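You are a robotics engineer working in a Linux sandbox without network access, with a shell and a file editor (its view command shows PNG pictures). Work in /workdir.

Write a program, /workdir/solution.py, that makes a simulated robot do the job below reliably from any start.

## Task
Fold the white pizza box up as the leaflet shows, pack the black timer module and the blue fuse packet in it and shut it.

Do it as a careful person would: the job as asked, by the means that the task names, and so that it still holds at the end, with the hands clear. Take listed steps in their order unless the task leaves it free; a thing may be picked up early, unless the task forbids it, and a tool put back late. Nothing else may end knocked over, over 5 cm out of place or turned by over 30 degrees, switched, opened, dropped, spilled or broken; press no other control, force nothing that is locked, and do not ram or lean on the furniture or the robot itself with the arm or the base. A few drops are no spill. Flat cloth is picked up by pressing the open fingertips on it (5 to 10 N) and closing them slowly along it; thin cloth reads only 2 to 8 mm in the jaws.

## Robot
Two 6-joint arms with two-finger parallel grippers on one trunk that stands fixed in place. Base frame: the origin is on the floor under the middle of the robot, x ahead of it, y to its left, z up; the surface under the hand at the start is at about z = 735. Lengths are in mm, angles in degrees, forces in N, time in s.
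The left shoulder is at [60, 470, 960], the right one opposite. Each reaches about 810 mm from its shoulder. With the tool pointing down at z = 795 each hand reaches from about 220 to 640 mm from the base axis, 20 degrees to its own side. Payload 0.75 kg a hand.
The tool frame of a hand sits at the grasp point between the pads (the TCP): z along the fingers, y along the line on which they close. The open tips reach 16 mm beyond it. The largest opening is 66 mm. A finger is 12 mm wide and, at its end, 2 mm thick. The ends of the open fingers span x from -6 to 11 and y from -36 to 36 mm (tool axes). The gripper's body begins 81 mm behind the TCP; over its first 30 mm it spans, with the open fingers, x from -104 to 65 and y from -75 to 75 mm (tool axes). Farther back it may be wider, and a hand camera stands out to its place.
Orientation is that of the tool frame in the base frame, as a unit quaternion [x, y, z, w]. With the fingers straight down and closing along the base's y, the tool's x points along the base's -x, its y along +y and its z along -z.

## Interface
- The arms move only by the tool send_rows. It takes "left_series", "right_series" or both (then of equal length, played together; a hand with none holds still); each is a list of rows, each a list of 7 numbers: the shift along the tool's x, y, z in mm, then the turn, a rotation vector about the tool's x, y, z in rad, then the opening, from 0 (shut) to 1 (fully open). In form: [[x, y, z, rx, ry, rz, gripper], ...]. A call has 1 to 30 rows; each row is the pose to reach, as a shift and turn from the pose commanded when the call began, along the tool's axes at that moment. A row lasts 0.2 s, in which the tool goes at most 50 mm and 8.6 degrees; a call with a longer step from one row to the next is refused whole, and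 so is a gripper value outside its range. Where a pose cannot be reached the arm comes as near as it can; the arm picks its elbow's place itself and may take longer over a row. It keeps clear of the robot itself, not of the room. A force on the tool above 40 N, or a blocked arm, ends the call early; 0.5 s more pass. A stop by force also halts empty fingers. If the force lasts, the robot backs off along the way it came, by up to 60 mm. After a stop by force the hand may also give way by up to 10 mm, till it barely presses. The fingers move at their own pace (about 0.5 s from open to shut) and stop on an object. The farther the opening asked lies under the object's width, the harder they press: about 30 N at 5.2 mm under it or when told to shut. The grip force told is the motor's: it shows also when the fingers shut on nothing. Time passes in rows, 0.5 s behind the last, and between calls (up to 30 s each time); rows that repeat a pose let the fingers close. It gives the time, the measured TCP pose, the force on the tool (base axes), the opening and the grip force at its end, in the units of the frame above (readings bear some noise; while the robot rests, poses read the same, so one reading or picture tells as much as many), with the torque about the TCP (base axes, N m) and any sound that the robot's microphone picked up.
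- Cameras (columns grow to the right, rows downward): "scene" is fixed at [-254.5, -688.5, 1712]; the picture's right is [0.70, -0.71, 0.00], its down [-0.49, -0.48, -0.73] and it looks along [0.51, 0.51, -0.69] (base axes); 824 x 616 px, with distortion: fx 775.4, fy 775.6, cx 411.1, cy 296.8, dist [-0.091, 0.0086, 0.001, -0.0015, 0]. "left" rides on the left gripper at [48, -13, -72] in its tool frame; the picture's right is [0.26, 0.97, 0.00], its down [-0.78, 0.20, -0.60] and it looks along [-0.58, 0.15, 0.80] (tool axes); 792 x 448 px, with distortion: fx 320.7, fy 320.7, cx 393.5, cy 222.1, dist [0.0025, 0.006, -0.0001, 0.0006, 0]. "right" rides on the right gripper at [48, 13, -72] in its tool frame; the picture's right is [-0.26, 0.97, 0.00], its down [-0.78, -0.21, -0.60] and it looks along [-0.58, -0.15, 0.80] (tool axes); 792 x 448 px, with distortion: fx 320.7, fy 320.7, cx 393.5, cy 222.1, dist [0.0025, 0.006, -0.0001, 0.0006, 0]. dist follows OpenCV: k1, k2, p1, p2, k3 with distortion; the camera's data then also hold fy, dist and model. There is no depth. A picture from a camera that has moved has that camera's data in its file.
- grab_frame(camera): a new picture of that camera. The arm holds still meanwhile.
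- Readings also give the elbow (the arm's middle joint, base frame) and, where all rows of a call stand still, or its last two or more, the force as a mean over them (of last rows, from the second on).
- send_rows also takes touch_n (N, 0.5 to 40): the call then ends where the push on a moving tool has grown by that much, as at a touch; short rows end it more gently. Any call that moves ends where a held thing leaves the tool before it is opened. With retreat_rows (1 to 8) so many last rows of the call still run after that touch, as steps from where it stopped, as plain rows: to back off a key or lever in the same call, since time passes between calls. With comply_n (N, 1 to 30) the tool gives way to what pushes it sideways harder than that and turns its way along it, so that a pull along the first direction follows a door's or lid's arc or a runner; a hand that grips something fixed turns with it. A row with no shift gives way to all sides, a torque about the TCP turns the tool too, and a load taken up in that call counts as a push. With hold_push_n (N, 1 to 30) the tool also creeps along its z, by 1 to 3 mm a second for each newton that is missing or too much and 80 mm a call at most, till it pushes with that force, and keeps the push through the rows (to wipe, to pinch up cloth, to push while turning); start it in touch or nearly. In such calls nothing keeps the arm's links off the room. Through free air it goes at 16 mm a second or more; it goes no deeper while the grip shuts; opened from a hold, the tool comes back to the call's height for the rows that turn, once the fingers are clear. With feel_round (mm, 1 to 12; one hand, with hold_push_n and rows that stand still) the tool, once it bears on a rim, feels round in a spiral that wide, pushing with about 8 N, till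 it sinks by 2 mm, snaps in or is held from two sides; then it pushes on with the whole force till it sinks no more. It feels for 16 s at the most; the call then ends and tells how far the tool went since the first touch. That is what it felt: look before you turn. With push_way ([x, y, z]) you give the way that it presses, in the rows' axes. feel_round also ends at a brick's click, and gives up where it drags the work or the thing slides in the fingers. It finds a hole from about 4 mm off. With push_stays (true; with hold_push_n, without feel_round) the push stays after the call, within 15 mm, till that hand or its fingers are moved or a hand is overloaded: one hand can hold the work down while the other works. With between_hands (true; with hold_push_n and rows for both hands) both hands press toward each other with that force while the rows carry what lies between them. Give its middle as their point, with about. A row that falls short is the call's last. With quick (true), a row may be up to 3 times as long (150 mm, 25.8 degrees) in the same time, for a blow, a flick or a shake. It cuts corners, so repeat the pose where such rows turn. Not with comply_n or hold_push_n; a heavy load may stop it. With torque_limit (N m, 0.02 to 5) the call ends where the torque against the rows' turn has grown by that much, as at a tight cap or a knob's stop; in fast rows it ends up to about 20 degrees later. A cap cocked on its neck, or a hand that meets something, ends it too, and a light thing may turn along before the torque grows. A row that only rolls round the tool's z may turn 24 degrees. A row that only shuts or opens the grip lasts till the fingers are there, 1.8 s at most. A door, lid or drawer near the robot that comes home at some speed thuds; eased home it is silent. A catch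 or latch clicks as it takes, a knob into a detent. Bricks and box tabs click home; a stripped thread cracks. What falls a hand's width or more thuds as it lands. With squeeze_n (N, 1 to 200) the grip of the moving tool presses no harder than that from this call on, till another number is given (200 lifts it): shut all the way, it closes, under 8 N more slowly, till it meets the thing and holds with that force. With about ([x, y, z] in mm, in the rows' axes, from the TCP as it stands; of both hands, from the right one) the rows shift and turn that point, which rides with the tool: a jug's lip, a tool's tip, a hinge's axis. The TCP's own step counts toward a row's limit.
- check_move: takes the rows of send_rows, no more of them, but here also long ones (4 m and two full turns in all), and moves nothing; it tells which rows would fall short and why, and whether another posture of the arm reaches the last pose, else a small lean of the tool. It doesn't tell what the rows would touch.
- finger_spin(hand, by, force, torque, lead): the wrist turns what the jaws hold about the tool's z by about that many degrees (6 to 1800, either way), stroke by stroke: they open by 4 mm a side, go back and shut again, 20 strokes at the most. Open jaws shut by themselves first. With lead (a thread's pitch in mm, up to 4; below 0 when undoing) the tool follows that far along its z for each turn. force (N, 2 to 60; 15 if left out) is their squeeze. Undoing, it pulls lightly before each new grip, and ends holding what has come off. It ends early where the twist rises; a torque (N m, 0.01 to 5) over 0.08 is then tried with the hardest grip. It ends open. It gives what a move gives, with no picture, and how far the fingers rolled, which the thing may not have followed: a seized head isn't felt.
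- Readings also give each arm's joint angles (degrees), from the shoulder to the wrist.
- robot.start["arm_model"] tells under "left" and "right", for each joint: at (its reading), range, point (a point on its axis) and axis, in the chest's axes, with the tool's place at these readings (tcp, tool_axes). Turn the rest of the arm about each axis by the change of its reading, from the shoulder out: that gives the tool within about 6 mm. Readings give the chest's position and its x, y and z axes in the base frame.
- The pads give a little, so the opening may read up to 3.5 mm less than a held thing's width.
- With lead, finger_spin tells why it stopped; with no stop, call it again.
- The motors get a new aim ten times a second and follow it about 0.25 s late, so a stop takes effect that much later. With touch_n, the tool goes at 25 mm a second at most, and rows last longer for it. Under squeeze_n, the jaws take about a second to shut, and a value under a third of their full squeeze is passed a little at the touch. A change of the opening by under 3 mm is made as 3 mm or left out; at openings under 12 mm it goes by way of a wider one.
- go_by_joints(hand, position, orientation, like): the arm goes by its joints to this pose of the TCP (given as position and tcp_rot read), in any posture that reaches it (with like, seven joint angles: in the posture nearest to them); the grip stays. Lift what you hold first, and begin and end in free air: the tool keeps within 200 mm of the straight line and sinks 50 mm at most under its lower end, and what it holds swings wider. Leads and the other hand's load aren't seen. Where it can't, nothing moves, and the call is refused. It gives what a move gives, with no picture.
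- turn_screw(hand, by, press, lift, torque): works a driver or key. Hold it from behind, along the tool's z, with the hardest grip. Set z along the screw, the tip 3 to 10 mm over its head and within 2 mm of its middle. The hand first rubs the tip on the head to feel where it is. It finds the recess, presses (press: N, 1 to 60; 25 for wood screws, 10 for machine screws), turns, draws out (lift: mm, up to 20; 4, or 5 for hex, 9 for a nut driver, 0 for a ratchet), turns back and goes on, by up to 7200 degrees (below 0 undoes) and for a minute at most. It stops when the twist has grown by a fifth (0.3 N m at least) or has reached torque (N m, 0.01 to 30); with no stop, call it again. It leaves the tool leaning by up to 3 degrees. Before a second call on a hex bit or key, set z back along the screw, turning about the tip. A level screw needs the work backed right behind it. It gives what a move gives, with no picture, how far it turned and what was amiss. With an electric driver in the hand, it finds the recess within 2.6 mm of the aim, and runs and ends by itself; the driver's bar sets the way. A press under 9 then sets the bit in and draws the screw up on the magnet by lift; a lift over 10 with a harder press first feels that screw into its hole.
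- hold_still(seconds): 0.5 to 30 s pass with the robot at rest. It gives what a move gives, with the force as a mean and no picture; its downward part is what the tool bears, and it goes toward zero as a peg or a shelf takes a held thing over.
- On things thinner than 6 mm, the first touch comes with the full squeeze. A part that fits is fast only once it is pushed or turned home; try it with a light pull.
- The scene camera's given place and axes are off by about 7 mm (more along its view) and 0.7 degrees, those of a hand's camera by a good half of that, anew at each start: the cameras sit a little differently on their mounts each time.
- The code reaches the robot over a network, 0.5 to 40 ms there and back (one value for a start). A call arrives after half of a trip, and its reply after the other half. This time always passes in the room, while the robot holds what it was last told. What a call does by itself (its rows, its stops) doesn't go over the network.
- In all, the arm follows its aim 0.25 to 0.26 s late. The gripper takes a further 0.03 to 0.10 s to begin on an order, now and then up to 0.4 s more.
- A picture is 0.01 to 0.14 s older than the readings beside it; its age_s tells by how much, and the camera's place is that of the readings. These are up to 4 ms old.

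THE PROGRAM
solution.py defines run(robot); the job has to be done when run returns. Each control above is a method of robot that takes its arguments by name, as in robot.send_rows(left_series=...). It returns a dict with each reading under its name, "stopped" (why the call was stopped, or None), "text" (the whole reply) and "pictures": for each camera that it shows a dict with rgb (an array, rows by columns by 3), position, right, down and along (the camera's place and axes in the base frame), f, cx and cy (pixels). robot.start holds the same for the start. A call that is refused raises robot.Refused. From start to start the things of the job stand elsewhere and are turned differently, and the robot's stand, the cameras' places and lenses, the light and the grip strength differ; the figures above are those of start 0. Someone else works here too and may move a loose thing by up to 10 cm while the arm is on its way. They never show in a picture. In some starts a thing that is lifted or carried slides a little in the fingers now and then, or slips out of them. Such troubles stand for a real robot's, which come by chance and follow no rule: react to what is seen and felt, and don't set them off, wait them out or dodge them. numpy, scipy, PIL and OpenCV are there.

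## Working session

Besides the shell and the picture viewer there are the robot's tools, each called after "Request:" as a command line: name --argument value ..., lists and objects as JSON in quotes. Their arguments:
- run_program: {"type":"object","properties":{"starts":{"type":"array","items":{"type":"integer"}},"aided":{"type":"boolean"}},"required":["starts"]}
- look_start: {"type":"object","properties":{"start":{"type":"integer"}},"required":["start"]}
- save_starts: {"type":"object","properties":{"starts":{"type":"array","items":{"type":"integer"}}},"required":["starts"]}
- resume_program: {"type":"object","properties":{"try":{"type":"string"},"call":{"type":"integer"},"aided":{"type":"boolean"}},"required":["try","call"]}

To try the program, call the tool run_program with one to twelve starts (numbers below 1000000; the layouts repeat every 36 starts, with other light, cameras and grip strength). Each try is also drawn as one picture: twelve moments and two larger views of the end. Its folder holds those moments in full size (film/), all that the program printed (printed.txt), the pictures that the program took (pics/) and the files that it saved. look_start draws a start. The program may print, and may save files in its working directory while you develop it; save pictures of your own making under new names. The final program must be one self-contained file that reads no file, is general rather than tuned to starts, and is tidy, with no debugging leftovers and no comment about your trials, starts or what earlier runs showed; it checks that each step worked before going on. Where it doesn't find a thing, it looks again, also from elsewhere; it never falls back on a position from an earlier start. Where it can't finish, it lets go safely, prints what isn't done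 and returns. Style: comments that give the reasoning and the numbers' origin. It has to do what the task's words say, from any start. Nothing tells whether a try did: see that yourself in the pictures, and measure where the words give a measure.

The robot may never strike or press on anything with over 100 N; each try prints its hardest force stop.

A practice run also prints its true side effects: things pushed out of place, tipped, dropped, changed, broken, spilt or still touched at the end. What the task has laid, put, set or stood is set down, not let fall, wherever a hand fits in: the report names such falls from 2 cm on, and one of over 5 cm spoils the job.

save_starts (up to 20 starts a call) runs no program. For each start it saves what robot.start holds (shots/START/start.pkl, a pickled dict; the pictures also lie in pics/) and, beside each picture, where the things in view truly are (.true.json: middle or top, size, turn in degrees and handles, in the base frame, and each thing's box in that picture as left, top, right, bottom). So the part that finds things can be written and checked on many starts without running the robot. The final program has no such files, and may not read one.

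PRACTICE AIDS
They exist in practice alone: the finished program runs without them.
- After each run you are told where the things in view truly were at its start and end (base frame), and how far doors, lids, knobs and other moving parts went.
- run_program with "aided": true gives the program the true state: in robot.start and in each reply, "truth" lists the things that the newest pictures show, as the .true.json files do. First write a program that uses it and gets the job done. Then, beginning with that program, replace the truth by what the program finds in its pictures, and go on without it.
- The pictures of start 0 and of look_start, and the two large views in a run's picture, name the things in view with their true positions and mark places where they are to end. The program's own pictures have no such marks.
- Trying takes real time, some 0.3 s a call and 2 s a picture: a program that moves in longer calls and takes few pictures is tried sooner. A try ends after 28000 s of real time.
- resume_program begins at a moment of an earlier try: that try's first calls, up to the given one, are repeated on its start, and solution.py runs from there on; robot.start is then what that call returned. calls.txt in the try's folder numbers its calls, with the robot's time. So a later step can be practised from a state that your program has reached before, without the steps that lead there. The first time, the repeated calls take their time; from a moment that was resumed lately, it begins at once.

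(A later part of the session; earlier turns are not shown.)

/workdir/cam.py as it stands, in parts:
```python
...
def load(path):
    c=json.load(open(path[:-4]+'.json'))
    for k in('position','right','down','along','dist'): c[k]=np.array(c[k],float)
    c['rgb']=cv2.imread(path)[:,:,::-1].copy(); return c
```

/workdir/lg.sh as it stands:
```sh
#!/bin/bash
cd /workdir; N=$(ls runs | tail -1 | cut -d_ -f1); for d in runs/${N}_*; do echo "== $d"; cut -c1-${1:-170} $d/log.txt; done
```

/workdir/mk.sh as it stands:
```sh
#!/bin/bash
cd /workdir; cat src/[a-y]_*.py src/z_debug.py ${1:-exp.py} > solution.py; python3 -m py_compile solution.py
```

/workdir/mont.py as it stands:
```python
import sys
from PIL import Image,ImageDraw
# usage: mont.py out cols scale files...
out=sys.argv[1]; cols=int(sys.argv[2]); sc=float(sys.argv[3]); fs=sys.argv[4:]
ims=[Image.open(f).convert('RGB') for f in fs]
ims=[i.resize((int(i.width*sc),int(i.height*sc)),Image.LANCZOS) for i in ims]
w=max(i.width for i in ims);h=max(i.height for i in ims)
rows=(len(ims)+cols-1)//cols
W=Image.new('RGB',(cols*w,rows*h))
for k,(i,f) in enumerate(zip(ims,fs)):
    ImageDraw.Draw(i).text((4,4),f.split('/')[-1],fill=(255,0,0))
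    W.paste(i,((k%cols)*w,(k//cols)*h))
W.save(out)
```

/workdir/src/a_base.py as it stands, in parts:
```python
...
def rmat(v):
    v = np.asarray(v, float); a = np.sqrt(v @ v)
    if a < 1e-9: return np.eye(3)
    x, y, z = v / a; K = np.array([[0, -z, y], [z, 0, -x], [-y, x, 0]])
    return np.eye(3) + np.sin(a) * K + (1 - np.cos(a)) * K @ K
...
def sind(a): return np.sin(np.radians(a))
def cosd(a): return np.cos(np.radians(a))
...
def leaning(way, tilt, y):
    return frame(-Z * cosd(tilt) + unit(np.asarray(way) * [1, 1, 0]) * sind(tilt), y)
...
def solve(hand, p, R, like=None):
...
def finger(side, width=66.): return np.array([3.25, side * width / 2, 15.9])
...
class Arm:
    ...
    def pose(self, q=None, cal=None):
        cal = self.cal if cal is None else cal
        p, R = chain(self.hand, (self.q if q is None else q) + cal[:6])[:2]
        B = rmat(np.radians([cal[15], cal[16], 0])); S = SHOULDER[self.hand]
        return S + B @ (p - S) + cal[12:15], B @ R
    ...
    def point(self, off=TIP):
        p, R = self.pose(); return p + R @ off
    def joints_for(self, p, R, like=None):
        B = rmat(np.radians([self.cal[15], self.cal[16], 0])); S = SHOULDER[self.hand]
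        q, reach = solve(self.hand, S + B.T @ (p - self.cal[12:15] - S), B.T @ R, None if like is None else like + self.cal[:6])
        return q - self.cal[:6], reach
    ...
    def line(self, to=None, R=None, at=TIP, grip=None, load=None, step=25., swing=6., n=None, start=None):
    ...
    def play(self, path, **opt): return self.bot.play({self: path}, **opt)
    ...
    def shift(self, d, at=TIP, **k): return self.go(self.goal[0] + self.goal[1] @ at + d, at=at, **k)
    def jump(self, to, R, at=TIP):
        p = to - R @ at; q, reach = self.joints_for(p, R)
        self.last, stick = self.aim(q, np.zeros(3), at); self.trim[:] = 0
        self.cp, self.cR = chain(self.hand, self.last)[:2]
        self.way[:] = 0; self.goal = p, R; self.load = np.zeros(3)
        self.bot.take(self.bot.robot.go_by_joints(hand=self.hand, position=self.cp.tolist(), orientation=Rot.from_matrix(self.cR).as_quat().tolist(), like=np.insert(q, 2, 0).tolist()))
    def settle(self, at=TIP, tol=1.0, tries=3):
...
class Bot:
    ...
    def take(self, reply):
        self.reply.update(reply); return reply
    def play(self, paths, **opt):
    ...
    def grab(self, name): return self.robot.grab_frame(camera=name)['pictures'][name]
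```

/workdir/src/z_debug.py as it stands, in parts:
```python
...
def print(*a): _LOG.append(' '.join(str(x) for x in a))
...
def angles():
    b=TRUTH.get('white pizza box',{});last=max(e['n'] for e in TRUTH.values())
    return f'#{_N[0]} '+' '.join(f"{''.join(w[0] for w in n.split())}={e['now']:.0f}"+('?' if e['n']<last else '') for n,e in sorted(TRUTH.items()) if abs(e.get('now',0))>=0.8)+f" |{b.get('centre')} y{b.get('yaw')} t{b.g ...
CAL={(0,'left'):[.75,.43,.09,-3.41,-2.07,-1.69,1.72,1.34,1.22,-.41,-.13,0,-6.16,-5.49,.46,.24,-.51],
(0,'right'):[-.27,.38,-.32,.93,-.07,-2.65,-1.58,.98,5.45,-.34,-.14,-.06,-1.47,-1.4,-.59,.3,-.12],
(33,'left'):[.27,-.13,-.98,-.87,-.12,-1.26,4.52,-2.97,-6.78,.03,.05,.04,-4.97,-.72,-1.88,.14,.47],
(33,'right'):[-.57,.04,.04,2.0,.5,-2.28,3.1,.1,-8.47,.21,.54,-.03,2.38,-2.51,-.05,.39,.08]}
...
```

Request:
run_program --starts '[33]' --aided true

```text
start 33: the program ran to its end; ended at 44 s after 44 calls; force stops 0; side effects: ship box is still touched; picture: runs/010_start33/film.png
truly, at the start (base frame, mm): white pizza box middle [401.0, 39.0, 736.0], turned -3.0 degrees; black timer module middle [427.0, -329.0, 752.0], turned -172.0 degrees; white pizza box inside top [401.0, 41.0, 738.0], turned -3.0 degrees; blue fuse packet middle [416.0, -250.0, 752.0], turned -172.0 degrees; white pizza box left side middle [288.0, 46.0, 736.0], turned to 0.0 degrees (shut 90.0, open 0.0); white pizza box left back ear middle [293.0, 128.0, 736.0], turned to 0.0 degrees (shut 90.0, open 0.0); white pizza box back wall middle [405.0, 122.0, 736.0], turned to -0.0 degrees (shut 90.0, open 0.0); white pizza box front wall middle [396.0, -44.0, 736.0], turned to -0.0 degrees (shut 90.0, open 0.0); white pizza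 box left front ear middle [283.0, -39.0, 736.0], turned to -0.0 degrees (shut 90.0, open 0.0); white pizza box wall top middle [394.0, -69.0, 736.0], turned to -0.0 degrees (shut 90.0, open 0.0); white pizza box inner wall middle [393.0, -93.0, 736.0], turned to 0.0 degrees (shut 90.0, open 0.0); white pizza box left lid wing middle [308.0, 209.0, 736.0], turned to 0.0 degrees (shut 90.0, open 0.0); white pizza box lid middle [410.0, 200.0, 736.0], turned to -0.0 degrees (shut 90.0, open 0.0); white pizza box right side middle [514.0, 32.0, 736.0], turned to 0.0 degrees (shut 90.0, open 0.0); small goods board middle [421.0, -284.0, 739.0], turned -172.0 degrees; white pizza box right back ear middle [518.0, 115.0, 736.0], turned to 0.0 degrees (shut 90.0, open 0.0)
truly, at the end (base frame, mm): white pizza box middle [406.0, 42.0, 736.0], turned -1.0 degrees; black timer module middle [427.0, -329.0, 752.0], turned -172.0 degrees; white pizza box inside top [406.0, 44.0, 738.0], turned -1.0 degrees; blue fuse packet middle [416.0, -250.0, 752.0], turned -172.0 degrees; white pizza box back wall middle [408.0, 126.0, 737.0], turned to 0.0 degrees (shut 90.0, open 0.0); white pizza box front wall middle [405.0, -41.0, 737.0], turned to 0.0 degrees (shut 90.0, open 0.0); white pizza box wall top middle [404.0, -66.0, 737.0], turned to -0.1 degrees (shut 90.0, open 0.0); white pizza box inner wall middle [404.0, -90.0, 737.0], turned to 0.1 degrees (shut 90.0, open 0.0); white pizza box left side middle [293.0, 45.0, 737.0], turned to 0.0 degrees (shut 90.0, open 0.0); white pizza box left back ear middle [295.0, 127.0, 737.0], turned to 0.0 degrees (shut 90.0, open 0.0); white pizza box right side middle [519.0, 40.0, 737.0], turned to 0.0 degrees (shut 90.0, open 0.0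); white pizza box left front ear middle [292.0, -41.0, 737.0], turned to 0.0 degrees (shut 90.0, open 0.0); white pizza box right back ear middle [521.0, 123.0, 737.0], turned to 0.0 degrees (shut 90.0, open 0.0); white pizza box right front ear middle [518.0, -45.0, 737.0], turned to 0.0 degrees (shut 90.0, open 0.0); white pizza box lid middle [409.0, 204.0, 737.0], turned to -0.0 degrees (shut 90.0, open 0.0); white pizza box left lid wing middle [307.0, 208.0, 737.0], turned to 0.0 degrees (shut 90.0, open 0.0)
truly, parts that move: white pizza box left side turns from 90 (shut) to 0 (open) degrees: 0 at the start, 0 to 0 on the way, 0 at the end; white pizza box left back ear turns from 90 (shut) to 0 (open) degrees: 0 at the start, 0 to 0 on the way, 0 at the end; white pizza box back wall turns from 90 (shut) to 0 (open) degrees: -0 at the start, -0 to -0 on the way, 0 at the end; white pizza box front wall turns from 90 (shut) to 0 (open) degrees: -0 at the start, -0 to 6.4 on the way, 0 at the end; white pizza box left front ear turns from 90 (shut) to 0 (open) degrees: -0 at the start, -0 to -0 on the way, 0 at the end; white pizza box wall top turns from 90 (shut) to 0 (open) degrees: -0 at the start, -0.1 to 8.3 on the way, -0.1 at the end; white pizza box inner wall turns from 90 (shut) to 0 (open) degrees: 0 at the start, 0 to 7.6 on the way, 0.1 at the end; white pizza box left lid wing turns from 90 (shut) to 0 (open) degrees: 0 at the start, 0 to 0 on the way, 0 at the end
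```

```bash
cd /workdir; ./lg.sh
```

```text
== runs/010_start33
hover [-9.9 -3.  13.5]
settled [-10.2   0.4  10.5]
held [-11.1   1.3   6.1] [-3.   4.7 17.3]
TRY 10 5 (array([46.7, 42.7, 86.2,  6.9, 43.5, 45.6]), np.float64(480.66132699766825))
hover [  -1.  -159.9    7.3]
land [  -0.  -158.1    0.1] [-2.2 -4.8  4.1]
push [  -0.9 -152.9    0.4] [ -5.  -11.6   5. ]
#15  |[402.0, 38.0, 736.0] y-3.0 t0
lift [  -0.8 -151.1   14.4] [-1.2 -7.  -1.9] #17 fw=5 iw=3 wt=4 |[402.0, 38.0, 736.0] y-3.0 t0
TRY 25 5 (array([42. , 38. , 98.1, 33.3, 30.3, 18.3]), np.float64(439.64787985389114))
hover [   2.5 -160.7    8.1]
land [   1.6 -159.7    0.5] [-3.5 -4.7  4.9]
push [   0.  -152.1    0.5] [ -5.3 -10.1   3.9]
#25  |[402.0, 38.0, 736.0] y-3.0 t0
lift [   0.8 -149.8   17.5] [-2.7 -7.4 -2.1] #27 fw=6 iw=4 wt=5 |[402.0, 39.0, 736.0] y-3.0 t0
30 [   5.3 -148.2   12.9] [ -5.6 -14.2   2.2] #29 fw=3 iw=5 wt=5 |[404.0, 41.0, 736.0] y-2.0 t0
50 [   8.9 -144.6   21.8] [ -2.4 -11.6  -1.6] #31 fw=6 iw=8 wt=8 |[406.0, 43.0, 736.0] y-1.0 t0
70 [  -1.5 -114.8   34.2] [-2.9 -2.3  1.2] #33  |[406.0, 43.0, 736.0] y-1.0 t0
90 [  -0.6 -105.3   35.7] [-2.6 -2.8  1.2] #35  |[406.0, 43.0, 736.0] y-1.0 t0
110 [ -1.1 -95.1  33.3] [-3.3 -2.3  0.8] #37  |[406.0, 43.0, 736.0] y-1.0 t0
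130 [ -2.2 -87.4  25.9] [-2.7 -4.1  0.7] #39  |[406.0, 43.0, 736.0] y-1.0 t0
#41  |[406.0, 43.0, 736.0] y-1.0 t0
#43  |[406.0, 42.0, 736.0] y-1.0 t0
```

```bash
cd /workdir; cat > exp.py <<'E'
BP=[401.1,39.2,-3.2]
U=Rz(BP[2])@X;V=Rz(BP[2])@Y
def W(u,v,h): return np.array([BP[0],BP[1],735.])+U*u+V*v+Z*h
def loc(p): return Rz(-BP[2])@(p-W(0,0,0))
def main(robot):
    B=Bot(robot);L,R=B.left,B.right
    for A in(L,R): A.cal=np.array(CAL[33,A.hand],float);A.goal=A.pose()
    L.go(grip=0,n=2)
    t=W(20,50,3);RL=leaning(-V,40,U)
    if RL[:,0]@V<0: RL=leaning(-V,40,-U)
    L.jump(t+Z*40,RL);L.go(t+Z*8);L.settle();print('settled',loc(L.point()),L.q)
    L.go(t,load=-Z*8,n=3);print('held',loc(L.point()),L.force)
    v=-35
    RR=leaning(U,20,-U);f=finger(1)
    print(R.joints_for(W(-140,v,0)-RR@f,RR))
    def look(s):
        B.grab('right');B.grab('scene');print(s,loc(R.point(f)),R.force,angles())
    R.jump(W(-142,v,40),RR,f)
    R.go(W(-142,v,8),RR,f);R.settle(f);print('hover',loc(R.point(f)))
    R.go(W(-140,v,1),at=f,load=-Z*2,n=3);print('land',loc(R.point(f)),R.force)
    R.go(W(-134.3,v,1),at=f,load=-Z*1.5+U*5,n=3);look('push')
    def arc(a,r0,push,lift):
        n=U*sind(a)+Z*cosd(a);r=-U*cosd(a)+Z*sind(a)
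        return (W(-91.5,v,1.5)+r*r0-n*(.5 if r0>42 else 1.5)-RR@f,RR,1,-r*push+n*lift,f)
    R.play([arc(a,42.8,5,1) for a in np.arange(5,46,5)]);look('lift45')
    R.shift(-U*20,at=f);look('free')
    B.take(robot.hold_still(seconds=5));look('free5')
    a0=TRUTH['left side']['now']
    if a0<8: return
    for top in(70,90,110,130,150):
        R.go(W(-145,v,R.point(f)[2]-735),at=f);R.go(W(-145,v,4),at=f)
        R.go(W(-125,v,4),at=f,n=3)
        R.play([arc(a,30,0,1) for a in np.arange(20,top+1,10)]);look(f'at{top}')
        R.play([arc(a,30,0,0) for a in np.arange(top-10,19,-10)]);look('free')
    B.take(robot.hold_still(seconds=30));look('free30')
E
./mk.sh
```

```text
(no output)
```

Request:
run_program --starts '[33]' --aided true

```text
start 33: the program ran to its end; ended at 24 s after 25 calls; force stops 0; side effects: ship box is still touched; picture: runs/011_start33/film.png
truly, at the start (base frame, mm): white pizza box middle [401.0, 39.0, 736.0], turned -3.0 degrees; black timer module middle [427.0, -329.0, 752.0], turned -172.0 degrees; white pizza box inside top [401.0, 41.0, 738.0], turned -3.0 degrees; blue fuse packet middle [416.0, -250.0, 752.0], turned -172.0 degrees; white pizza box left side middle [288.0, 46.0, 736.0], turned to 0.0 degrees (shut 90.0, open 0.0); white pizza box left back ear middle [293.0, 128.0, 736.0], turned to 0.0 degrees (shut 90.0, open 0.0); white pizza box back wall middle [405.0, 122.0, 736.0], turned to -0.0 degrees (shut 90.0, open 0.0); white pizza box front wall middle [396.0, -44.0, 736.0], turned to -0.0 degrees (shut 90.0, open 0.0); white pizza box left front ear middle [283.0, -39.0, 736.0], turned to -0.0 degrees (shut 90.0, open 0.0); white pizza box wall top middle [394.0, -69.0,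 736.0], turned to -0.0 degrees (shut 90.0, open 0.0); white pizza box inner wall middle [393.0, -93.0, 736.0], turned to 0.0 degrees (shut 90.0, open 0.0); white pizza box left lid wing middle [308.0, 209.0, 736.0], turned to 0.0 degrees (shut 90.0, open 0.0); white pizza box lid middle [410.0, 200.0, 736.0], turned to -0.0 degrees (shut 90.0, open 0.0); white pizza box right side middle [514.0, 32.0, 736.0], turned to 0.0 degrees (shut 90.0, open 0.0); small goods board middle [421.0, -284.0, 739.0], turned -172.0 degrees; white pizza box right back ear middle [518.0, 115.0, 736.0], turned to 0.0 degrees (shut 90.0, open 0.0)
truly, at the end (base frame, mm): white pizza box middle [403.0, 38.0, 736.0], turned -3.0 degrees; black timer module middle [427.0, -329.0, 752.0], turned -172.0 degrees; white pizza box inside top [403.0, 40.0, 738.0], turned -3.0 degrees; blue fuse packet middle [416.0, -250.0, 752.0], turned -172.0 degrees; white pizza box back wall middle [407.0, 121.0, 737.0], turned to 0.0 degrees (shut 90.0, open 0.0); white pizza box left side middle [290.0, 44.0, 737.0], turned to 0.1 degrees (shut 90.0, open 0.0); white pizza box left front ear middle [286.0, -41.0, 737.0], turned to -0.0 degrees (shut 90.0, open 0.0); white pizza box right back ear middle [520.0, 115.0, 737.0], turned to 0.3 degrees (shut 90.0, open 0.0); white pizza box lid middle [411.0, 199.0, 737.0], turned to -0.0 degrees (shut 90.0, open 0.0); white pizza box right side middle [516.0, 32.0, 737.0], turned to 0.0 degrees (shut 90.0, open 0.0); white pizza box left back ear middle [294.0, 126.0, 737.0], turned to 0.0 degrees (shut 90.0, open 0.0); white pizza box right lid wing middle [514.0, 197.0, 737.0], turned to 0.0 degrees (shut 90.0, open 0.0); white pizza box front wall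 middle [399.0, -45.0, 737.0], turned to 0.0 degrees (shut 90.0, open 0.0); white pizza box wall top middle [397.0, -70.0, 737.0], turned to 0.0 degrees (shut 90.0, open 0.0); white pizza box left lid wing middle [308.0, 207.0, 737.0], turned to 0.0 degrees (shut 90.0, open 0.0); white pizza box inner wall middle [396.0, -94.0, 737.0], turned to 0.0 degrees (shut 90.0, open 0.0)
truly, parts that move: white pizza box left side turns from 90 (shut) to 0 (open) degrees: 0 at the start, 0 to 0.1 on the way, 0.1 at the end; white pizza box left back ear turns from 90 (shut) to 0 (open) degrees: 0 at the start, 0 to 0 on the way, 0 at the end; white pizza box back wall turns from 90 (shut) to 0 (open) degrees: -0 at the start, -0 to -0 on the way, 0 at the end; white pizza box front wall turns from 90 (shut) to 0 (open) degrees: -0 at the start, -0 to -0 on the way, 0 at the end; white pizza box left front ear turns from 90 (shut) to 0 (open) degrees: -0 at the start, -0 to -0 on the way, -0 at the end; white pizza box wall top turns from 90 (shut) to 0 (open) degrees: -0 at the start, -0 to -0 on the way, 0 at the end; white pizza box inner wall turns from 90 (shut) to 0 (open) degrees: 0 at the start, 0 to 0 on the way, 0 at the end; white pizza box left lid wing turns from 90 (shut) to 0 (open) degrees: 0 at the start, 0 to 0 on the way, 0 at the end
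```

```bash
cd /workdir; ./lg.sh
```

```text
== runs/011_start33
settled [19.2 49.6 11.8] [  32.9   42.6   96.    64.4   38.4 -109.3]
held [18.4 50.6  6. ] [-3.9  4.2 18.5]
(array([ 73.1,  48.7,  75.1, -26.4,  53.5,   2.1]), np.float64(514.069065859184))
hover [-141.2  -33.9    9.2]
land [-139.9  -35.1    0.1] [-3.2 -5.6  2.7]
push [-132.9  -36.3    0.6] [-7.4 -4.6  3.1] #16  |[402.0, 38.0, 736.0] y-3.0 t0
lift45 [-104.7  -41.7   29.3] [ 0.2  0.9 -1.7] #19  |[403.0, 38.0, 736.0] y-3.0 t0
free [-144.   -34.4   31.3] [-0.3  4.4 -2.5] #22  |[403.0, 38.0, 736.0] y-3.0 t0
free5 [-144.1  -34.6   32.2] [ 1.3  3.2 -1.2] #25  |[403.0, 38.0, 736.0] y-3.0 t0
```

```bash
cd /workdir; ls runs/011_start33/pics runs/010_start33/pics | head -60; python3 - <<'E'
import cv2,glob
a=sorted(glob.glob('runs/011_start33/pics/*right.png'));b=sorted(glob.glob('runs/010_start33/pics/*right.png'))
s=sorted(glob.glob('runs/011_start33/pics/*scene.png'))
print(a,b,s)
E
```

```text
runs/010_start33/pics:
000_left.json
000_left.png
000_right.json
000_right.png
000_scene.json
000_scene.png
017_right.json
017_right.png
020_right.json
020_right.png
029_right.json
029_right.png
031_right.json
031_right.png
033_right.json
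033_right.png
036_right.json
036_right.png
038_right.json
038_right.png
040_right.json
040_right.png
042_right.json
042_right.png
044_right.json
044_right.png
047_right.json
047_right.png
050_right.json
050_right.png
051_scene.json
051_scene.png

runs/011_start33/pics:
000_left.json
000_left.png
000_right.json
000_right.png
000_scene.json
000_scene.png
017_right.json
017_right.png
018_scene.json
018_scene.png
020_right.json
020_right.png
021_scene.json
021_scene.png
023_right.json
023_right.png
024_scene.json
024_scene.png
027_right.json
027_right.png
028_scene.json
028_scene.png
['runs/011_start33/pics/000_right.png', 'runs/011_start33/pics/017_right.png', 'runs/011_start33/pics/020_right.png', 'runs/011_start33/pics/023_right.png', 'runs/011_start33/pics/027_right.png'] ['runs/010_start33/pics/000_right.png', 'runs/010_start33/pics/017_right.png', 'runs/010_start33/pics/020_right.png', 'runs/010_start33/pics/029_right.png', 'runs/010_start33/pics/031_right.png', 'runs/010_start33/pics/033_right.png', 'runs/010_start33/pics/036_right.png', 'runs/010_start33/pics/038_right.png', 'runs/010_start33/pics/040_right.png', 'runs/010_start33/pics/042_right.png', 'runs/010_start33/pics/044_right.png', 'runs/010_start33/pics/047_right.png', 'runs/010_start33/pics/050_right.png'] ['runs/011_start33/pics/000_scene.png', 'runs/011_start33/pics/018_scene.png', 'runs/011_start33/pics/021_scene.png', 'runs/011_start33/pics/024_scene.png', 'runs/011_start33/pics/028_scene.png']
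```

```bash
cd /workdir; python3 mont.py tmp/m.png 2 0.8 runs/011_start33/pics/017_right.png runs/011_start33/pics/018_scene.png runs/010_start33/pics/017_right.png runs/010_start33/pics/031_right.png
```

```text
(no output)
```

View /workdir/tmp/m.png

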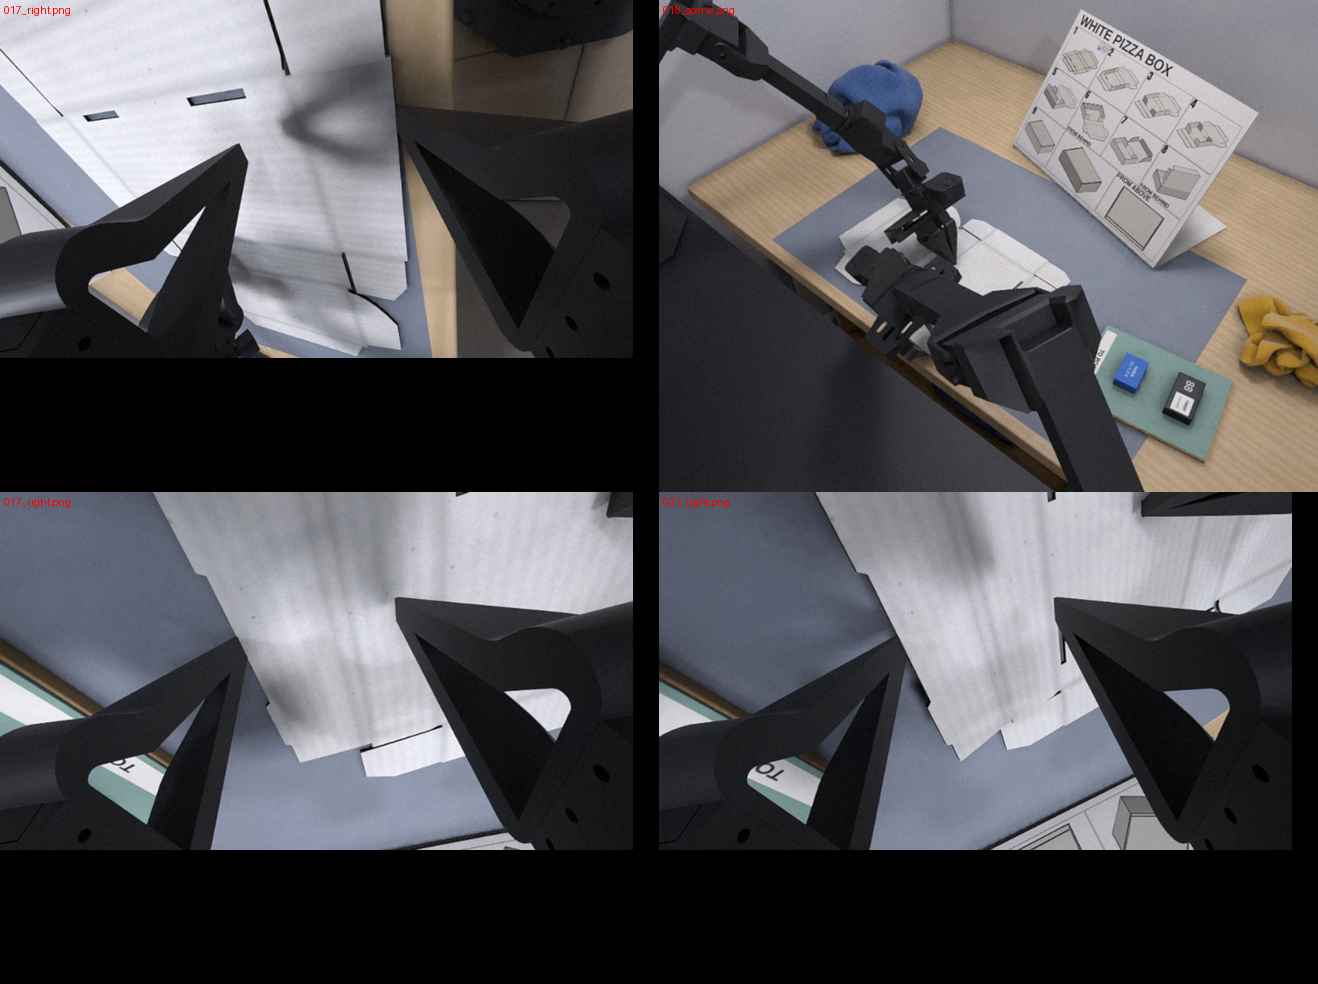

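```bash
cd /workdir; cat > exp.py <<'E'
BP=[401.1,39.2,-3.2]
U=Rz(BP[2])@X;V=Rz(BP[2])@Y
def W(u,v,h): return np.array([BP[0],BP[1],735.])+U*u+V*v+Z*h
def loc(p): return Rz(-BP[2])@(p-W(0,0,0))
def main(robot):
    B=Bot(robot);L,R=B.left,B.right
    for A in(L,R): A.cal=np.array(CAL[33,A.hand],float);A.goal=A.pose()
    L.go(grip=0,n=2)
    t=W(20,50,5);RL=leaning(-V,40,U)
    if RL[:,0]@V<0: RL=leaning(-V,40,-U)
    L.jump(t+Z*40,RL);L.go(t+Z*8);L.settle();print('settled',loc(L.point()),L.q)
    L.go(t,load=-Z*8,n=3);print('held',loc(L.point()),L.force)
    v=-20;f=finger(1)
    def look(s):
        B.grab('right');print(s,loc(R.point(f)),R.force,loc(L.point()),L.force,angles())
    def arc(a,r0,push,lift):
        n=U*sind(a)+Z*cosd(a);r=-U*cosd(a)+Z*sind(a)
        return (W(-91.5,v,1.5)+r*r0-n*(1.5)-RR@f,RR,1,-r*push+n*lift,f)
    R.jump(W(-142,v,40),leaning(U,8,-U),f)
    for tilt,push in((8,6),(20,10),(8,10),(20,15),(8,15)):
        RR=leaning(U,tilt,-U);print('TRY',tilt,push)
        R.go(W(-142,v,8),RR,f);R.settle(f)
        R.go(W(-138,v,0),at=f,load=-Z*2,n=3);print('land',loc(R.point(f)),R.force)
        B.play({R:R.line(W(-134.3,v,0),at=f,load=-Z*1.5+U*push,n=3),L:L.line(load=-Z*8-U*push*.7,n=3)});look('push')
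        R.play([arc(a,42.8,push,1) for a in (2,4,6)]);look('lift6')
        if TRUTH['left side']['now']>2:
            R.play([arc(a,42.8,push,2) for a in np.arange(10,46,5)]);look('lift45')
        B.play({R:R.line(R.point(f)-U*20,at=f,n=3),L:L.line(load=-Z*8,n=3)});look('free')
        if TRUTH['left side']['now']>8: break
    else: return
    B.take(robot.hold_still(seconds=5));look('free5')
    RR=leaning(U,20,-U)
    for top in(70,90,110,130,150):
        R.go(W(-145,v,R.point(f)[2]-735),at=f);R.go(W(-145,v,4),RR,at=f)
        R.go(W(-125,v,4),at=f,n=3)
        R.play([arc(a,30,0,1) for a in np.arange(20,top+1,10)]);look(f'at{top}')
        R.play([arc(a,30,0,0) for a in np.arange(top-10,19,-10)]);look('free')
    B.take(robot.hold_still(seconds=30));look('free30')
E
./mk.sh
```

```text
(no output)
```

Request:
run_program --starts '[33]' --aided true

```text
start 33: the program ran to its end; ended at 105 s after 72 calls; force stops 0; side effects: ship box is still touched; picture: runs/012_start33/film.png
truly, at the start (base frame, mm): white pizza box middle [401.0, 39.0, 736.0], turned -3.0 degrees; black timer module middle [427.0, -329.0, 752.0], turned -172.0 degrees; white pizza box inside top [401.0, 41.0, 738.0], turned -3.0 degrees; blue fuse packet middle [416.0, -250.0, 752.0], turned -172.0 degrees; white pizza box left side middle [288.0, 46.0, 736.0], turned to 0.0 degrees (shut 90.0, open 0.0); white pizza box left back ear middle [293.0, 128.0, 736.0], turned to 0.0 degrees (shut 90.0, open 0.0); white pizza box back wall middle [405.0, 122.0, 736.0], turned to -0.0 degrees (shut 90.0, open 0.0); white pizza box front wall middle [396.0, -44.0, 736.0], turned to -0.0 degrees (shut 90.0, open 0.0); white pizza box left front ear middle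 [283.0, -39.0, 736.0], turned to -0.0 degrees (shut 90.0, open 0.0); white pizza box wall top middle [394.0, -69.0, 736.0], turned to -0.0 degrees (shut 90.0, open 0.0); white pizza box inner wall middle [393.0, -93.0, 736.0], turned to 0.0 degrees (shut 90.0, open 0.0); white pizza box left lid wing middle [308.0, 209.0, 736.0], turned to 0.0 degrees (shut 90.0, open 0.0); white pizza box lid middle [410.0, 200.0, 736.0], turned to -0.0 degrees (shut 90.0, open 0.0); white pizza box right side middle [514.0, 32.0, 736.0], turned to 0.0 degrees (shut 90.0, open 0.0); small goods board middle [421.0, -284.0, 739.0], turned -172.0 degrees; white pizza box right back ear middle [518.0, 115.0, 736.0], turned to 0.0 degrees (shut 90.0, open 0.0)
truly, at the end (base frame, mm): white pizza box middle [409.0, 34.0, 736.0], turned 1.0 degrees; black timer module middle [427.0, -329.0, 752.0], turned -172.0 degrees; white pizza box inside top [409.0, 36.0, 738.0], turned 1.0 degrees; blue fuse packet middle [416.0, -250.0, 752.0], turned -172.0 degrees; white pizza box back wall middle [407.0, 117.0, 736.0], turned to -0.0 degrees (shut 90.0, open 0.0); white pizza box left side middle [296.0, 31.0, 741.0], turned to 13.0 degrees (shut 90.0, open 0.0); white pizza box left back ear middle [295.0, 114.0, 742.0], turned to 0.8 degrees (shut 90.0, open 0.0); white pizza box right back ear middle [520.0, 119.0, 737.0], turned to 1.3 degrees (shut 90.0, open 0.0); white pizza box lid middle [405.0, 195.0, 737.0], turned to 0.0 degrees (shut 90.0, open 0.0); white pizza box right side middle [522.0, 36.0, 737.0], turned to 0.0 degrees (shut 90.0, open 0.0); white pizza box right lid wing middle [508.0, 200.0, 737.0], turned to 0.0 degrees (shut 90.0, open 0.0); white pizza box front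 wall middle [411.0, -49.0, 737.0], turned to 0.2 degrees (shut 90.0, open 0.0); white pizza box wall top middle [411.0, -74.0, 737.0], turned to -0.1 degrees (shut 90.0, open 0.0); white pizza box left lid wing middle [302.0, 196.0, 737.0], turned to 0.0 degrees (shut 90.0, open 0.0); white pizza box inner wall middle [412.0, -99.0, 737.0], turned to -0.1 degrees (shut 90.0, open 0.0); white pizza box right front ear middle [524.0, -49.0, 737.0], turned to 0.1 degrees (shut 90.0, open 0.0)
truly, parts that move: white pizza box left side turns from 90 (shut) to 0 (open) degrees: 0 at the start, 0 to 35.2 on the way, 13 at the end; white pizza box left back ear turns from 90 (shut) to 0 (open) degrees: 0 at the start, 0 to 4.3 on the way, 0.8 at the end; white pizza box back wall turns from 90 (shut) to 0 (open) degrees: -0 at the start, -0 to 5.9 on the way, -0 at the end; white pizza box front wall turns from 90 (shut) to 0 (open) degrees: -0 at the start, -0 to 0.2 on the way, 0.2 at the end; white pizza box left front ear turns from 90 (shut) to 0 (open) degrees: -0 at the start, -0.2 to -0 on the way, -0.2 at the end; white pizza box wall top turns from 90 (shut) to 0 (open) degrees: -0 at the start, -0.1 to -0 on the way, -0.1 at the end; white pizza box inner wall turns from 90 (shut) to 0 (open) degrees: 0 at the start, -0.1 to 0 on the way, -0.1 at the end; white pizza box left lid wing turns from 90 (shut) to 0 (open) degrees: 0 at the start, 0 to 0 on the way, 0 at the end
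```

```bash
cd /workdir; ./lg.sh
```

```text
== runs/012_start33
settled [20.3 50.8 12.9] [  32.6   42.6   95.8   64.2   38.9 -109.3]
held [20.8 52.8  6.6] [-2.3  3.  16.6]
TRY 8 6
land [-137.5  -19.5   -0.6] [-3.2 -4.4  3.4]
push [-134.4  -19.2   -0.2] [-9.7 -6.4  1.6] [20.9 52.6  6.7] [ 2.9  4.3 16.7] #14  |[401.0, 39.0, 736.0] y-3.0 t0
lift6 [-134.2  -19.4    3.1] [-5.9  2.9 -3.9] [20.6 53.1  6.1] [ 3.6  2.4 16.4] #16 ls=5 |[401.0, 39.0, 737.0] y-3.0 t0
lift45 [-130.   -21.8   23.5] [-7.3 -0.6 -4.1] [21.6 52.   7.4] [ 7.  -0.6 14.6] #18 bw=6 lbe=4 ls=19 rbe=6 |[402.0, 37.0, 743.0] y-2.0 t6
free [-150.9  -19.6   25.8] [ 2.3  4.8 -2.5] [20.5 51.6  6.2] [-4.1  3.5  9.3] #20 lbe=1 ls=3 |[402.0, 37.0, 736.0] y-2.0 t0
TRY 20 10
land [-137.8  -17.4    0.7] [-2.5 -4.6  2.7]
push [-130.2  -20.9    0.6] [-11.3  -2.8   0.8] [21.4 51.   6.1] [ 8.6  0.6 14.2] #27 lbe=1 ls=3 |[404.0, 36.0, 736.0] y-2.0 t0
lift6 [-129.7  -22.     4.4] [-10.    1.1  -2.2] [21.5 50.9  6.3] [ 8.8 -0.5 14.4] #29 lbe=1 ls=8 |[405.0, 36.0, 736.0] y-1.0 t0
lift45 [-121.2  -25.1   23.5] [-8.4 -1.5 -0.9] [21.5 50.9  6.3] [10.4  0.3 13.8] #31 lbe=1 ls=35 |[406.0, 35.0, 736.0] y0.0 t0
free [-142.6  -22.9   24.9] [ 2.4  5.1 -1.9] [21.7 49.1  7. ] [-0.9  0.4  6. ] #33 lbe=1 ls=13 rbe=1 |[407.0, 34.0, 736.0] y1.0 t0
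free5 [-142.4  -23.5   25.8] [ 1.8  3.4 -0.7] [21.9 49.4  6.8] [-2.  0.  5.] #35 lbe=1 ls=13 rbe=1 |[408.0, 34.0, 736.0] y1.0 t0
at70 [-97.7 -18.7  41.5] [-1.3 -1.6 -0.4] [21.9 49.4  6.8] [-0.9  0.7  4.4] #40 lbe=1 ls=13 rbe=1 |[408.0, 34.0, 736.0] y1.0 t0
free [-118.8  -18.9   21.7] [0.  0.8 1.7] [21.9 49.4  6.8] [-1.8 -0.3  3.6] #42 lbe=1 ls=13 rbe=1 |[408.0, 34.0, 736.0] y1.0 t0
at90 [-88.  -20.8  44.4] [-2.  -4.   0.9] [22.3 49.5  6.7] [-1.  -0.6  4.1] #47 lbe=1 ls=13 rbe=1 |[408.0, 34.0, 736.0] y1.0 t0
free [-118.9  -18.3   23.6] [1.2 0.1 1.4] [22.3 49.5  6.7] [-0.2 -0.6  3.3] #49 lbe=1 ls=13 rbe=1 |[408.0, 34.0, 736.0] y1.0 t0
at110 [-77.6 -19.7  43.6] [-2.1 -4.7  0.2] [22.2 49.6  6.6] [-0.6  0.6  3.7] #54 lbe=1 ls=13 rbe=1 |[408.0, 34.0, 736.0] y1.0 t0
free [-118.6  -17.8   24.1] [0.5 0.9 1. ] [22.2 49.6  6.6] [-0.4 -0.2  2.7] #56 lbe=1 ls=13 rbe=1 |[408.0, 34.0, 736.0] y1.0 t0
at130 [-68.9 -19.   37.8] [-2.1 -5.6  1.5] [22.2 49.6  6.6] [-1.1 -0.1  3.2] #61 lbe=1 ls=13 rbe=1 |[408.0, 34.0, 736.0] y1.0 t0
free [-119.6  -21.2   21.6] [-1.4 -3.2  0.4] [22.2 49.6  6.6] [ 0.  -0.8  3.8] #63 lbe=1 ls=13 rbe=1 |[408.0, 34.0, 736.0] y1.0 t0
at150 [-63.3 -19.2  29.7] [-3.  -4.5  0.9] [22.2 49.6  6.6] [-0.7 -1.3  4.7] #68 lbe=1 ls=13 rbe=1 |[408.0, 34.0, 736.0] y1.0 t0
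free [-119.2  -18.3   24.1] [0.8 0.7 0.5] [22.6 49.8  6.5] [-1.1 -0.1  3.6] #70 lbe=1 ls=13 rbe=1 |[408.0, 34.0, 736.0] y1.0 t0
free30 [-121.4  -19.6   19.9] [ 0.5 -0.6  0.8] [23.2 49.4  6.9] [-0.2 -0.5  3.2] #72 lbe=1 ls=13 rbe=1 |[409.0, 34.0, 736.0] y1.0 t0
```

```bash
cd /workdir; cat > ana.py <<'E'
import sys,pickle,glob,numpy as np
exec(open('src/a_base.py').read())
np.set_printoptions(precision=1,suppress=True,linewidth=200)
d=sys.argv[1];hand=sys.argv[2];rec=pickle.load(open(d+'/rec.pkl','rb'))
st=pickle.load(open('shots/%s/start.pkl'%(int(d.split('start')[1].strip('/'))%36),'rb'))
cp=np.array(st[hand+'_position']);cR=Rot.from_quat(st[hand+'_tcp_rot']).as_matrix()
for i,(k,kw,r) in enumerate(rec):
    if k=='grab_frame': continue
    mv=False
    if k=='go_by_joints' and kw['hand']==hand: cp=np.array(kw['position']);cR=Rot.from_quat(kw['orientation']).as_matrix();mv=True
    if k=='send_rows' and hand+'_series' in kw:
        row=kw[hand+'_series'][-1];cp=cp+cR@row[:3];cR=cR@rmat(row[3:6]);mv=True
    q=np.delete(np.array(r[hand+'_joint angles']),2);qc=solve(hand,cp,cR,q)[0]
    print(i+1,k[:4],'*' if mv else ' ',r['time_s'],'cmd-meas',cp-r[hand+'_position'],'dq',np.round(qc-q,2).tolist(),'F',r[hand+'_ft_force'])
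E
python3 ana.py runs/012_start33 right | cut -c1-150 | head -36; python3 ana.py runs/012_start33 left | cut -c1-150 | sed -n '3,6p;11,30p'
```

```text
1 send   1.0 cmd-meas [0.4 0.2 0. ] dq [0.02, -0.05, -0.04, -0.04, -0.14, -0.0] F [-0.4, 0.0, -0.3]
2 go_b   3.7 cmd-meas [ 0.3  0.2 -0.1] dq [0.02, -0.05, 0.06, -0.04, -0.14, -0.0] F [-0.5, -0.6, -0.2]
3 send   4.7 cmd-meas [ 0.3  0.2 -0.1] dq [0.02, -0.05, 0.06, -0.04, -0.14, -0.0] F [-0.1, 1.0, 0.1]
4 send   5.4 cmd-meas [ 0.3  0.2 -0.1] dq [0.02, -0.05, 0.06, -0.04, -0.14, -0.0] F [-0.3, -0.6, -0.1]
5 send   6.2 cmd-meas [ 0.3  0.1 -0.1] dq [0.02, -0.05, 0.06, -0.04, -0.14, -0.0] F [-0.1, -1.2, 0.1]
6 send   7.3 cmd-meas [ 0.3  0.1 -0.1] dq [0.02, -0.05, 0.06, -0.04, -0.14, -0.0] F [-1.2, -0.6, 0.1]
7 go_b * 9.0 cmd-meas [3.4 6.9 9.7] dq [0.02, -0.42, -1.07, -0.22, -0.13, -0.27] F [-1.7, -4.5, 0.3]
8 send * 9.9 cmd-meas [1.2 2.5 5.1] dq [-0.03, -0.53, -0.12, 0.04, -0.17, 0.17] F [0.8, 0.5, 1.9]
9 send * 10.7 cmd-meas [2.1 3.6 8.2] dq [-0.03, -0.73, -0.22, -0.14, -0.11, 0.11] F [-0.9, -1.9, 0.7]
10 send * 11.4 cmd-meas [ 5.4 10.2 26. ] dq [-0.03, -2.4, -0.52, -0.36, -0.37, 0.67] F [-0.4, -0.3, -1.4]
11 send * 12.2 cmd-meas [ 2.8  5.9 20.5] dq [-0.03, -2.34, 0.48, -0.12, -0.48, 0.41] F [1.9, 5.0, -2.5]
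12 send * 13.3 cmd-meas [5.8 5.4 8.9] dq [-0.34, -0.48, -1.01, 0.06, -0.09, -0.45] F [-3.2, -4.4, 3.4]
13 send * 14.4 cmd-meas [32.1 -4.2 12.6] dq [-2.87, -0.81, -0.86, -1.12, -0.73, -0.02] F [-9.7, -6.4, 1.6]
15 send * 15.6 cmd-meas [34.3  0.2 32.6] dq [-2.9, -2.91, -0.75, -1.07, -0.41, 0.08] F [-5.9, 2.9, -3.9]
17 send * 17.8 cmd-meas [37.8 -0.7 34.5] dq [-3.35, -2.58, -1.65, -0.68, -0.11, -0.77] F [-7.3, -0.6, -4.1]
19 send * 19.1 cmd-meas [ 1.9  7.1 21.1] dq [-0.08, -2.07, -0.22, 0.45, -0.03, 0.22] F [2.3, 4.8, -2.5]
21 send * 20.3 cmd-meas [0.1 3.5 5.3] dq [0.35, -0.57, 0.33, -1.24, -0.67, 0.99] F [0.1, 0.4, 1.1]
22 send * 21.1 cmd-meas [-0.2  2.4  4.5] dq [0.45, -0.53, 0.53, -1.44, -0.58, 1.21] F [0.4, 0.9, 1.1]
23 send * 21.8 cmd-meas [0.1 2.6 5.6] dq [0.54, -0.63, 0.33, -1.81, -0.28, 1.42] F [0.7, 1.3, 0.9]
24 send * 22.5 cmd-meas [-0.5  6.   7.7] dq [0.64, -0.63, -0.07, -1.68, -0.42, 1.34] F [0.1, -2.8, 1.4]
25 send * 23.7 cmd-meas [5.3 2.7 5.7] dq [-0.08, -0.29, -0.22, -1.36, -0.23, 0.93] F [-2.5, -4.6, 2.7]
26 send * 24.8 cmd-meas [ 43.1 -10.2  13.9] dq [-3.67, -0.77, -0.68, -3.31, -0.45, 1.06] F [-11.3, -2.8, 0.8]
28 send * 26.0 cmd-meas [43.1 -6.4 28.4] dq [-3.7, -2.47, -0.19, -3.07, -0.62, 0.93] F [-10.0, 1.1, -2.2]
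30 send * 28.2 cmd-meas [37.9 -5.5 27.3] dq [-3.14, -2.27, -0.4, -2.82, -0.59, 1.04] F [-8.4, -1.5, -0.9]
32 send * 29.4 cmd-meas [ 1.5  5.5 18.4] dq [0.43, -2.0, 0.46, -1.66, -0.31, 1.26] F [2.4, 5.1, -1.9]
34 hold   35.0 cmd-meas [ 1.7  5.8 17.9] dq [0.43, -1.8, 0.26, -1.56, -0.31, 1.26] F [1.8, 3.4, -0.7]
36 send * 35.8 cmd-meas [-1.5  6.7  6.9] dq [0.76, -0.45, -0.19, -1.51, -0.62, 1.29] F [-1.1, -4.9, 1.1]
37 send * 36.5 cmd-meas [-0.8  3.9 -4.9] dq [0.63, 0.48, 0.48, -2.12, -1.69, 1.61] F [0.0, -1.6, 1.2]
38 send * 37.7 cmd-meas [ 4.7  3.6 -2.3] dq [0.06, 0.62, -0.26, -1.73, -1.24, 0.9] F [-2.1, -4.3, 0.7]
39 send * 39.4 cmd-meas [4.7 5.4 8.7] dq [0.15, -0.81, 0.23, -1.9, -1.42, 1.23] F [-1.3, -1.6, -0.4]
41 send * 41.0 cmd-meas [-1.5  2.4 -6. ] dq [0.67, 0.68, 0.43, -2.0, -1.31, 1.65] F [0.0, 0.8, 1.7]
43 send * 42.0 cmd-meas [0.1 4.9 9. ] dq [0.56, -1.27, 1.05, -1.94, -1.55, 1.9] F [2.3, 4.6, -2.9]
44 send * 42.7 cmd-meas [ -0.3   1.6 -10.2] dq [0.54, 1.18, 0.29, -2.22, -1.49, 1.81] F [0.7, 1.0, 1.8]
45 send * 43.9 cmd-meas [ 3.5  3.4 -4.9] dq [0.16, 0.82, -0.06, -2.03, -1.54, 1.4] F [-2.1, -4.9, 0.4]
46 send * 46.0 cmd-meas [ 4.6  4.1 -2.9] dq [0.1, 0.64, -0.31, -1.75, -1.42, 0.95] F [-2.0, -4.0, 0.9]
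48 send * 48.0 cmd-meas [-1.9  2.1 -8.3] dq [0.67, 0.88, 0.43, -2.1, -1.31, 1.75] F [1.2, 0.1, 1.4]
3 send * 4.7 cmd-meas [ 6.8 -3.1  6.9] dq [-0.23, -0.3, -0.84, 0.28, 0.07, -0.04] F [-2.0, 1.5, 2.7]
4 send * 5.4 cmd-meas [2.2 0.5 3.7] dq [-0.35, -0.39, -0.04, 0.26, 0.33, 0.02] F [0.6, -0.9, 1.3]
5 send * 6.2 cmd-meas [11.5 -5.9 21.3] dq [-0.16, -1.87, -0.84, 0.48, -0.07, -0.34] F [-1.1, 0.4, -2.2]
6 send * 7.3 cmd-meas [ -3.4   3.6 -11.6] dq [0.04, 1.05, 0.26, -0.53, -0.56, 0.06] F [-2.3, 3.0, 16.6]
11 send   12.2 cmd-meas [ -3.5   3.7 -11.6] dq [0.04, 1.05, 0.26, -0.63, -0.56, 0.06] F [-2.2, 1.2, 15.4]
12 send   13.3 cmd-meas [ -3.6   3.7 -11.6] dq [0.04, 1.05, 0.26, -0.63, -0.56, 0.06] F [-1.9, 1.1, 15.2]
13 send * 14.4 cmd-meas [-21.4  -5.  -14.7] dq [1.74, 1.25, 0.69, -1.16, 0.47, 0.17] F [2.9, 4.3, 16.7]
15 send   15.6 cmd-meas [-21.5  -4.8 -14.8] dq [1.84, 1.15, 0.69, -1.26, 0.27, 0.27] F [3.6, 2.4, 16.4]
17 send   17.8 cmd-meas [-21.5  -3.8 -15.3] dq [1.84, 1.15, 0.89, -1.46, 0.17, 0.37] F [7.0, -0.6, 14.6]
19 send * 19.1 cmd-meas [ 6.6 -0.9  6.2] dq [-0.06, -0.63, -0.34, -0.03, -0.86, -0.24] F [-4.1, 3.5, 9.3]
21 send   20.3 cmd-meas [ 6.1 -0.4  6.2] dq [-0.16, -0.63, -0.24, -0.03, -0.56, -0.24] F [-3.6, 2.0, 7.6]
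22 send   21.1 cmd-meas [ 6.1 -0.5  6.1] dq [-0.16, -0.63, -0.24, -0.03, -0.46, -0.24] F [-2.4, 1.9, 6.1]
23 send   21.8 cmd-meas [ 5.9 -0.4  6.1] dq [-0.16, -0.63, -0.24, -0.03, -0.46, -0.24] F [-1.9, 2.5, 6.2]
24 send   22.5 cmd-meas [ 5.8 -0.4  6.1] dq [-0.16, -0.63, -0.24, -0.03, -0.36, -0.24] F [-1.9, 0.7, 5.4]
25 send   23.7 cmd-meas [ 5.7 -0.3  6. ] dq [-0.26, -0.63, -0.24, -0.03, -0.36, -0.24] F [-2.7, 1.1, 5.2]
26 send * 24.8 cmd-meas [-30.8  -6.4 -16.9] dq [2.34, 1.18, 1.38, -0.9, 1.01, -0.09] F [8.6, 0.6, 14.2]
28 send   26.0 cmd-meas [-30.8  -6.4 -16.9] dq [2.34, 1.18, 1.38, -1.0, 1.01, -0.09] F [8.8, -0.5, 14.4]
30 send   28.2 cmd-meas [-30.6  -6.3 -16.9] dq [2.34, 1.18, 1.38, -1.0, 1.01, -0.09] F [10.4, 0.3, 13.8]
32 send * 29.4 cmd-meas [6.3 0.9 6. ] dq [-0.36, -0.63, -0.14, -0.23, -0.36, -0.24] F [-0.9, 0.4, 6.0]
34 hold   35.0 cmd-meas [6.1 1.  6. ] dq [-0.36, -0.63, -0.14, -0.13, -0.26, -0.24] F [-2.0, 0.0, 5.0]
36 send   35.8 cmd-meas [6.1 1.  6. ] dq [-0.36, -0.63, -0.14, -0.13, -0.26, -0.24] F [-1.1, 0.5, 3.8]
37 send   36.5 cmd-meas [6. 1. 6.] dq [-0.36, -0.63, -0.14, -0.13, -0.26, -0.24] F [-1.5, 0.2, 4.8]
38 send   37.7 cmd-meas [6. 1. 6.] dq [-0.36, -0.63, -0.14, -0.13, -0.26, -0.24] F [-1.1, 0.4, 3.4]
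39 send   39.4 cmd-meas [6. 1. 6.] dq [-0.36, -0.63, -0.14, -0.13, -0.26, -0.24] F [-0.9, 0.7, 4.4]
```

```bash
cd /workdir; python3 - <<'E'
import pickle
rec=pickle.load(open('runs/012_start33/rec.pkl','rb'))
print(rec[20][2].keys()); 
for i in (20,35,36): print({k:v for k,v in rec[i][2].items() if not k.startswith('left') and k not in('truth',) and not k.startswith('chest')})
E
sed -n 20,23p runs/012_start33/calls.txt; sed -n 36,39p runs/012_start33/calls.txt
```

```text
dict_keys(['stopped', 'time_s', 'left_position', 'left_tcp_rot', 'left_ft_force', 'left_moment', 'left_grip_width', 'left_grip_force', 'left_joint angles', 'left_elbow', 'right_position', 'right_tcp_rot', 'right_ft_force', 'right_moment', 'right_grip_width', 'right_grip_force', 'right_joint angles', 'right_elbow', "right joints allow a turn about the tool's z of", 'chest position', 'chest axes', 'truth'])
{'stopped': None, 'time_s': 20.3, 'right_position': [282.3, 35.4, 771.3], 'right_tcp_rot': [-0.67, 0.719, -0.13, 0.132], 'right_ft_force': [0.1, 0.4, 1.1], 'right_moment': [-0.04, 0.03, 0.0], 'right_grip_width': 66.0, 'right_grip_force': 0.3, 'right_joint angles': [73.6, 50.2, 0.0, 69.5, -24.7, 57.2, 0.6], 'right_elbow': [136.1, -212.0, 1106.0], "right joints allow a turn about the tool's z of": [0.0, 0.0]}
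{'stopped': None, 'time_s': 35.8, 'right_position': [281.6, 34.8, 789.4], 'right_tcp_rot': [-0.668, 0.72, -0.134, 0.135], 'right_ft_force': [-1.1, -4.9, 1.1], 'right_moment': [-0.02, -0.04, 0.09], 'right_grip_width': 66.0, 'right_grip_force': 0.1, 'right_joint angles': [73.8, 48.2, 0.0, 69.8, -25.0, 59.0, 0.5], 'right_elbow': [133.0, -216.9, 1116.0], "right joints allow a turn about the tool's z of": [170.0, -170.0]}
{'stopped': None, 'time_s': 36.5, 'right_position': [281.0, 36.3, 777.1], 'right_tcp_rot': [-0.668, 0.719, -0.132, 0.137], 'right_ft_force': [0.0, -1.6, 1.2], 'right_moment': [-0.08, 0.02, 0.01], 'right_grip_width': 66.0, 'right_grip_force': 0.1, 'right_joint angles': [73.9, 49.6, 0.0, 69.7, -25.3, 57.5, 1.3], 'right_elbow': [134.0, -213.1, 1109.0], 'right hand out of reach, approached as far as the arm can': "row 1 (row 1: the arm would meet the robot's body; short by 9.0 mm and 0.0 degrees)", "right joints allow a turn about the tool's z of": [0.0, 0.0]}
20 19.2 s grab_frame
21 20.3 s send_rows
22 21.1 s send_rows
23 21.8 s send_rows
36 35.8 s send_rows
37 36.5 s send_rows
38 37.7 s send_rows
39 39.4 s send_rows
```

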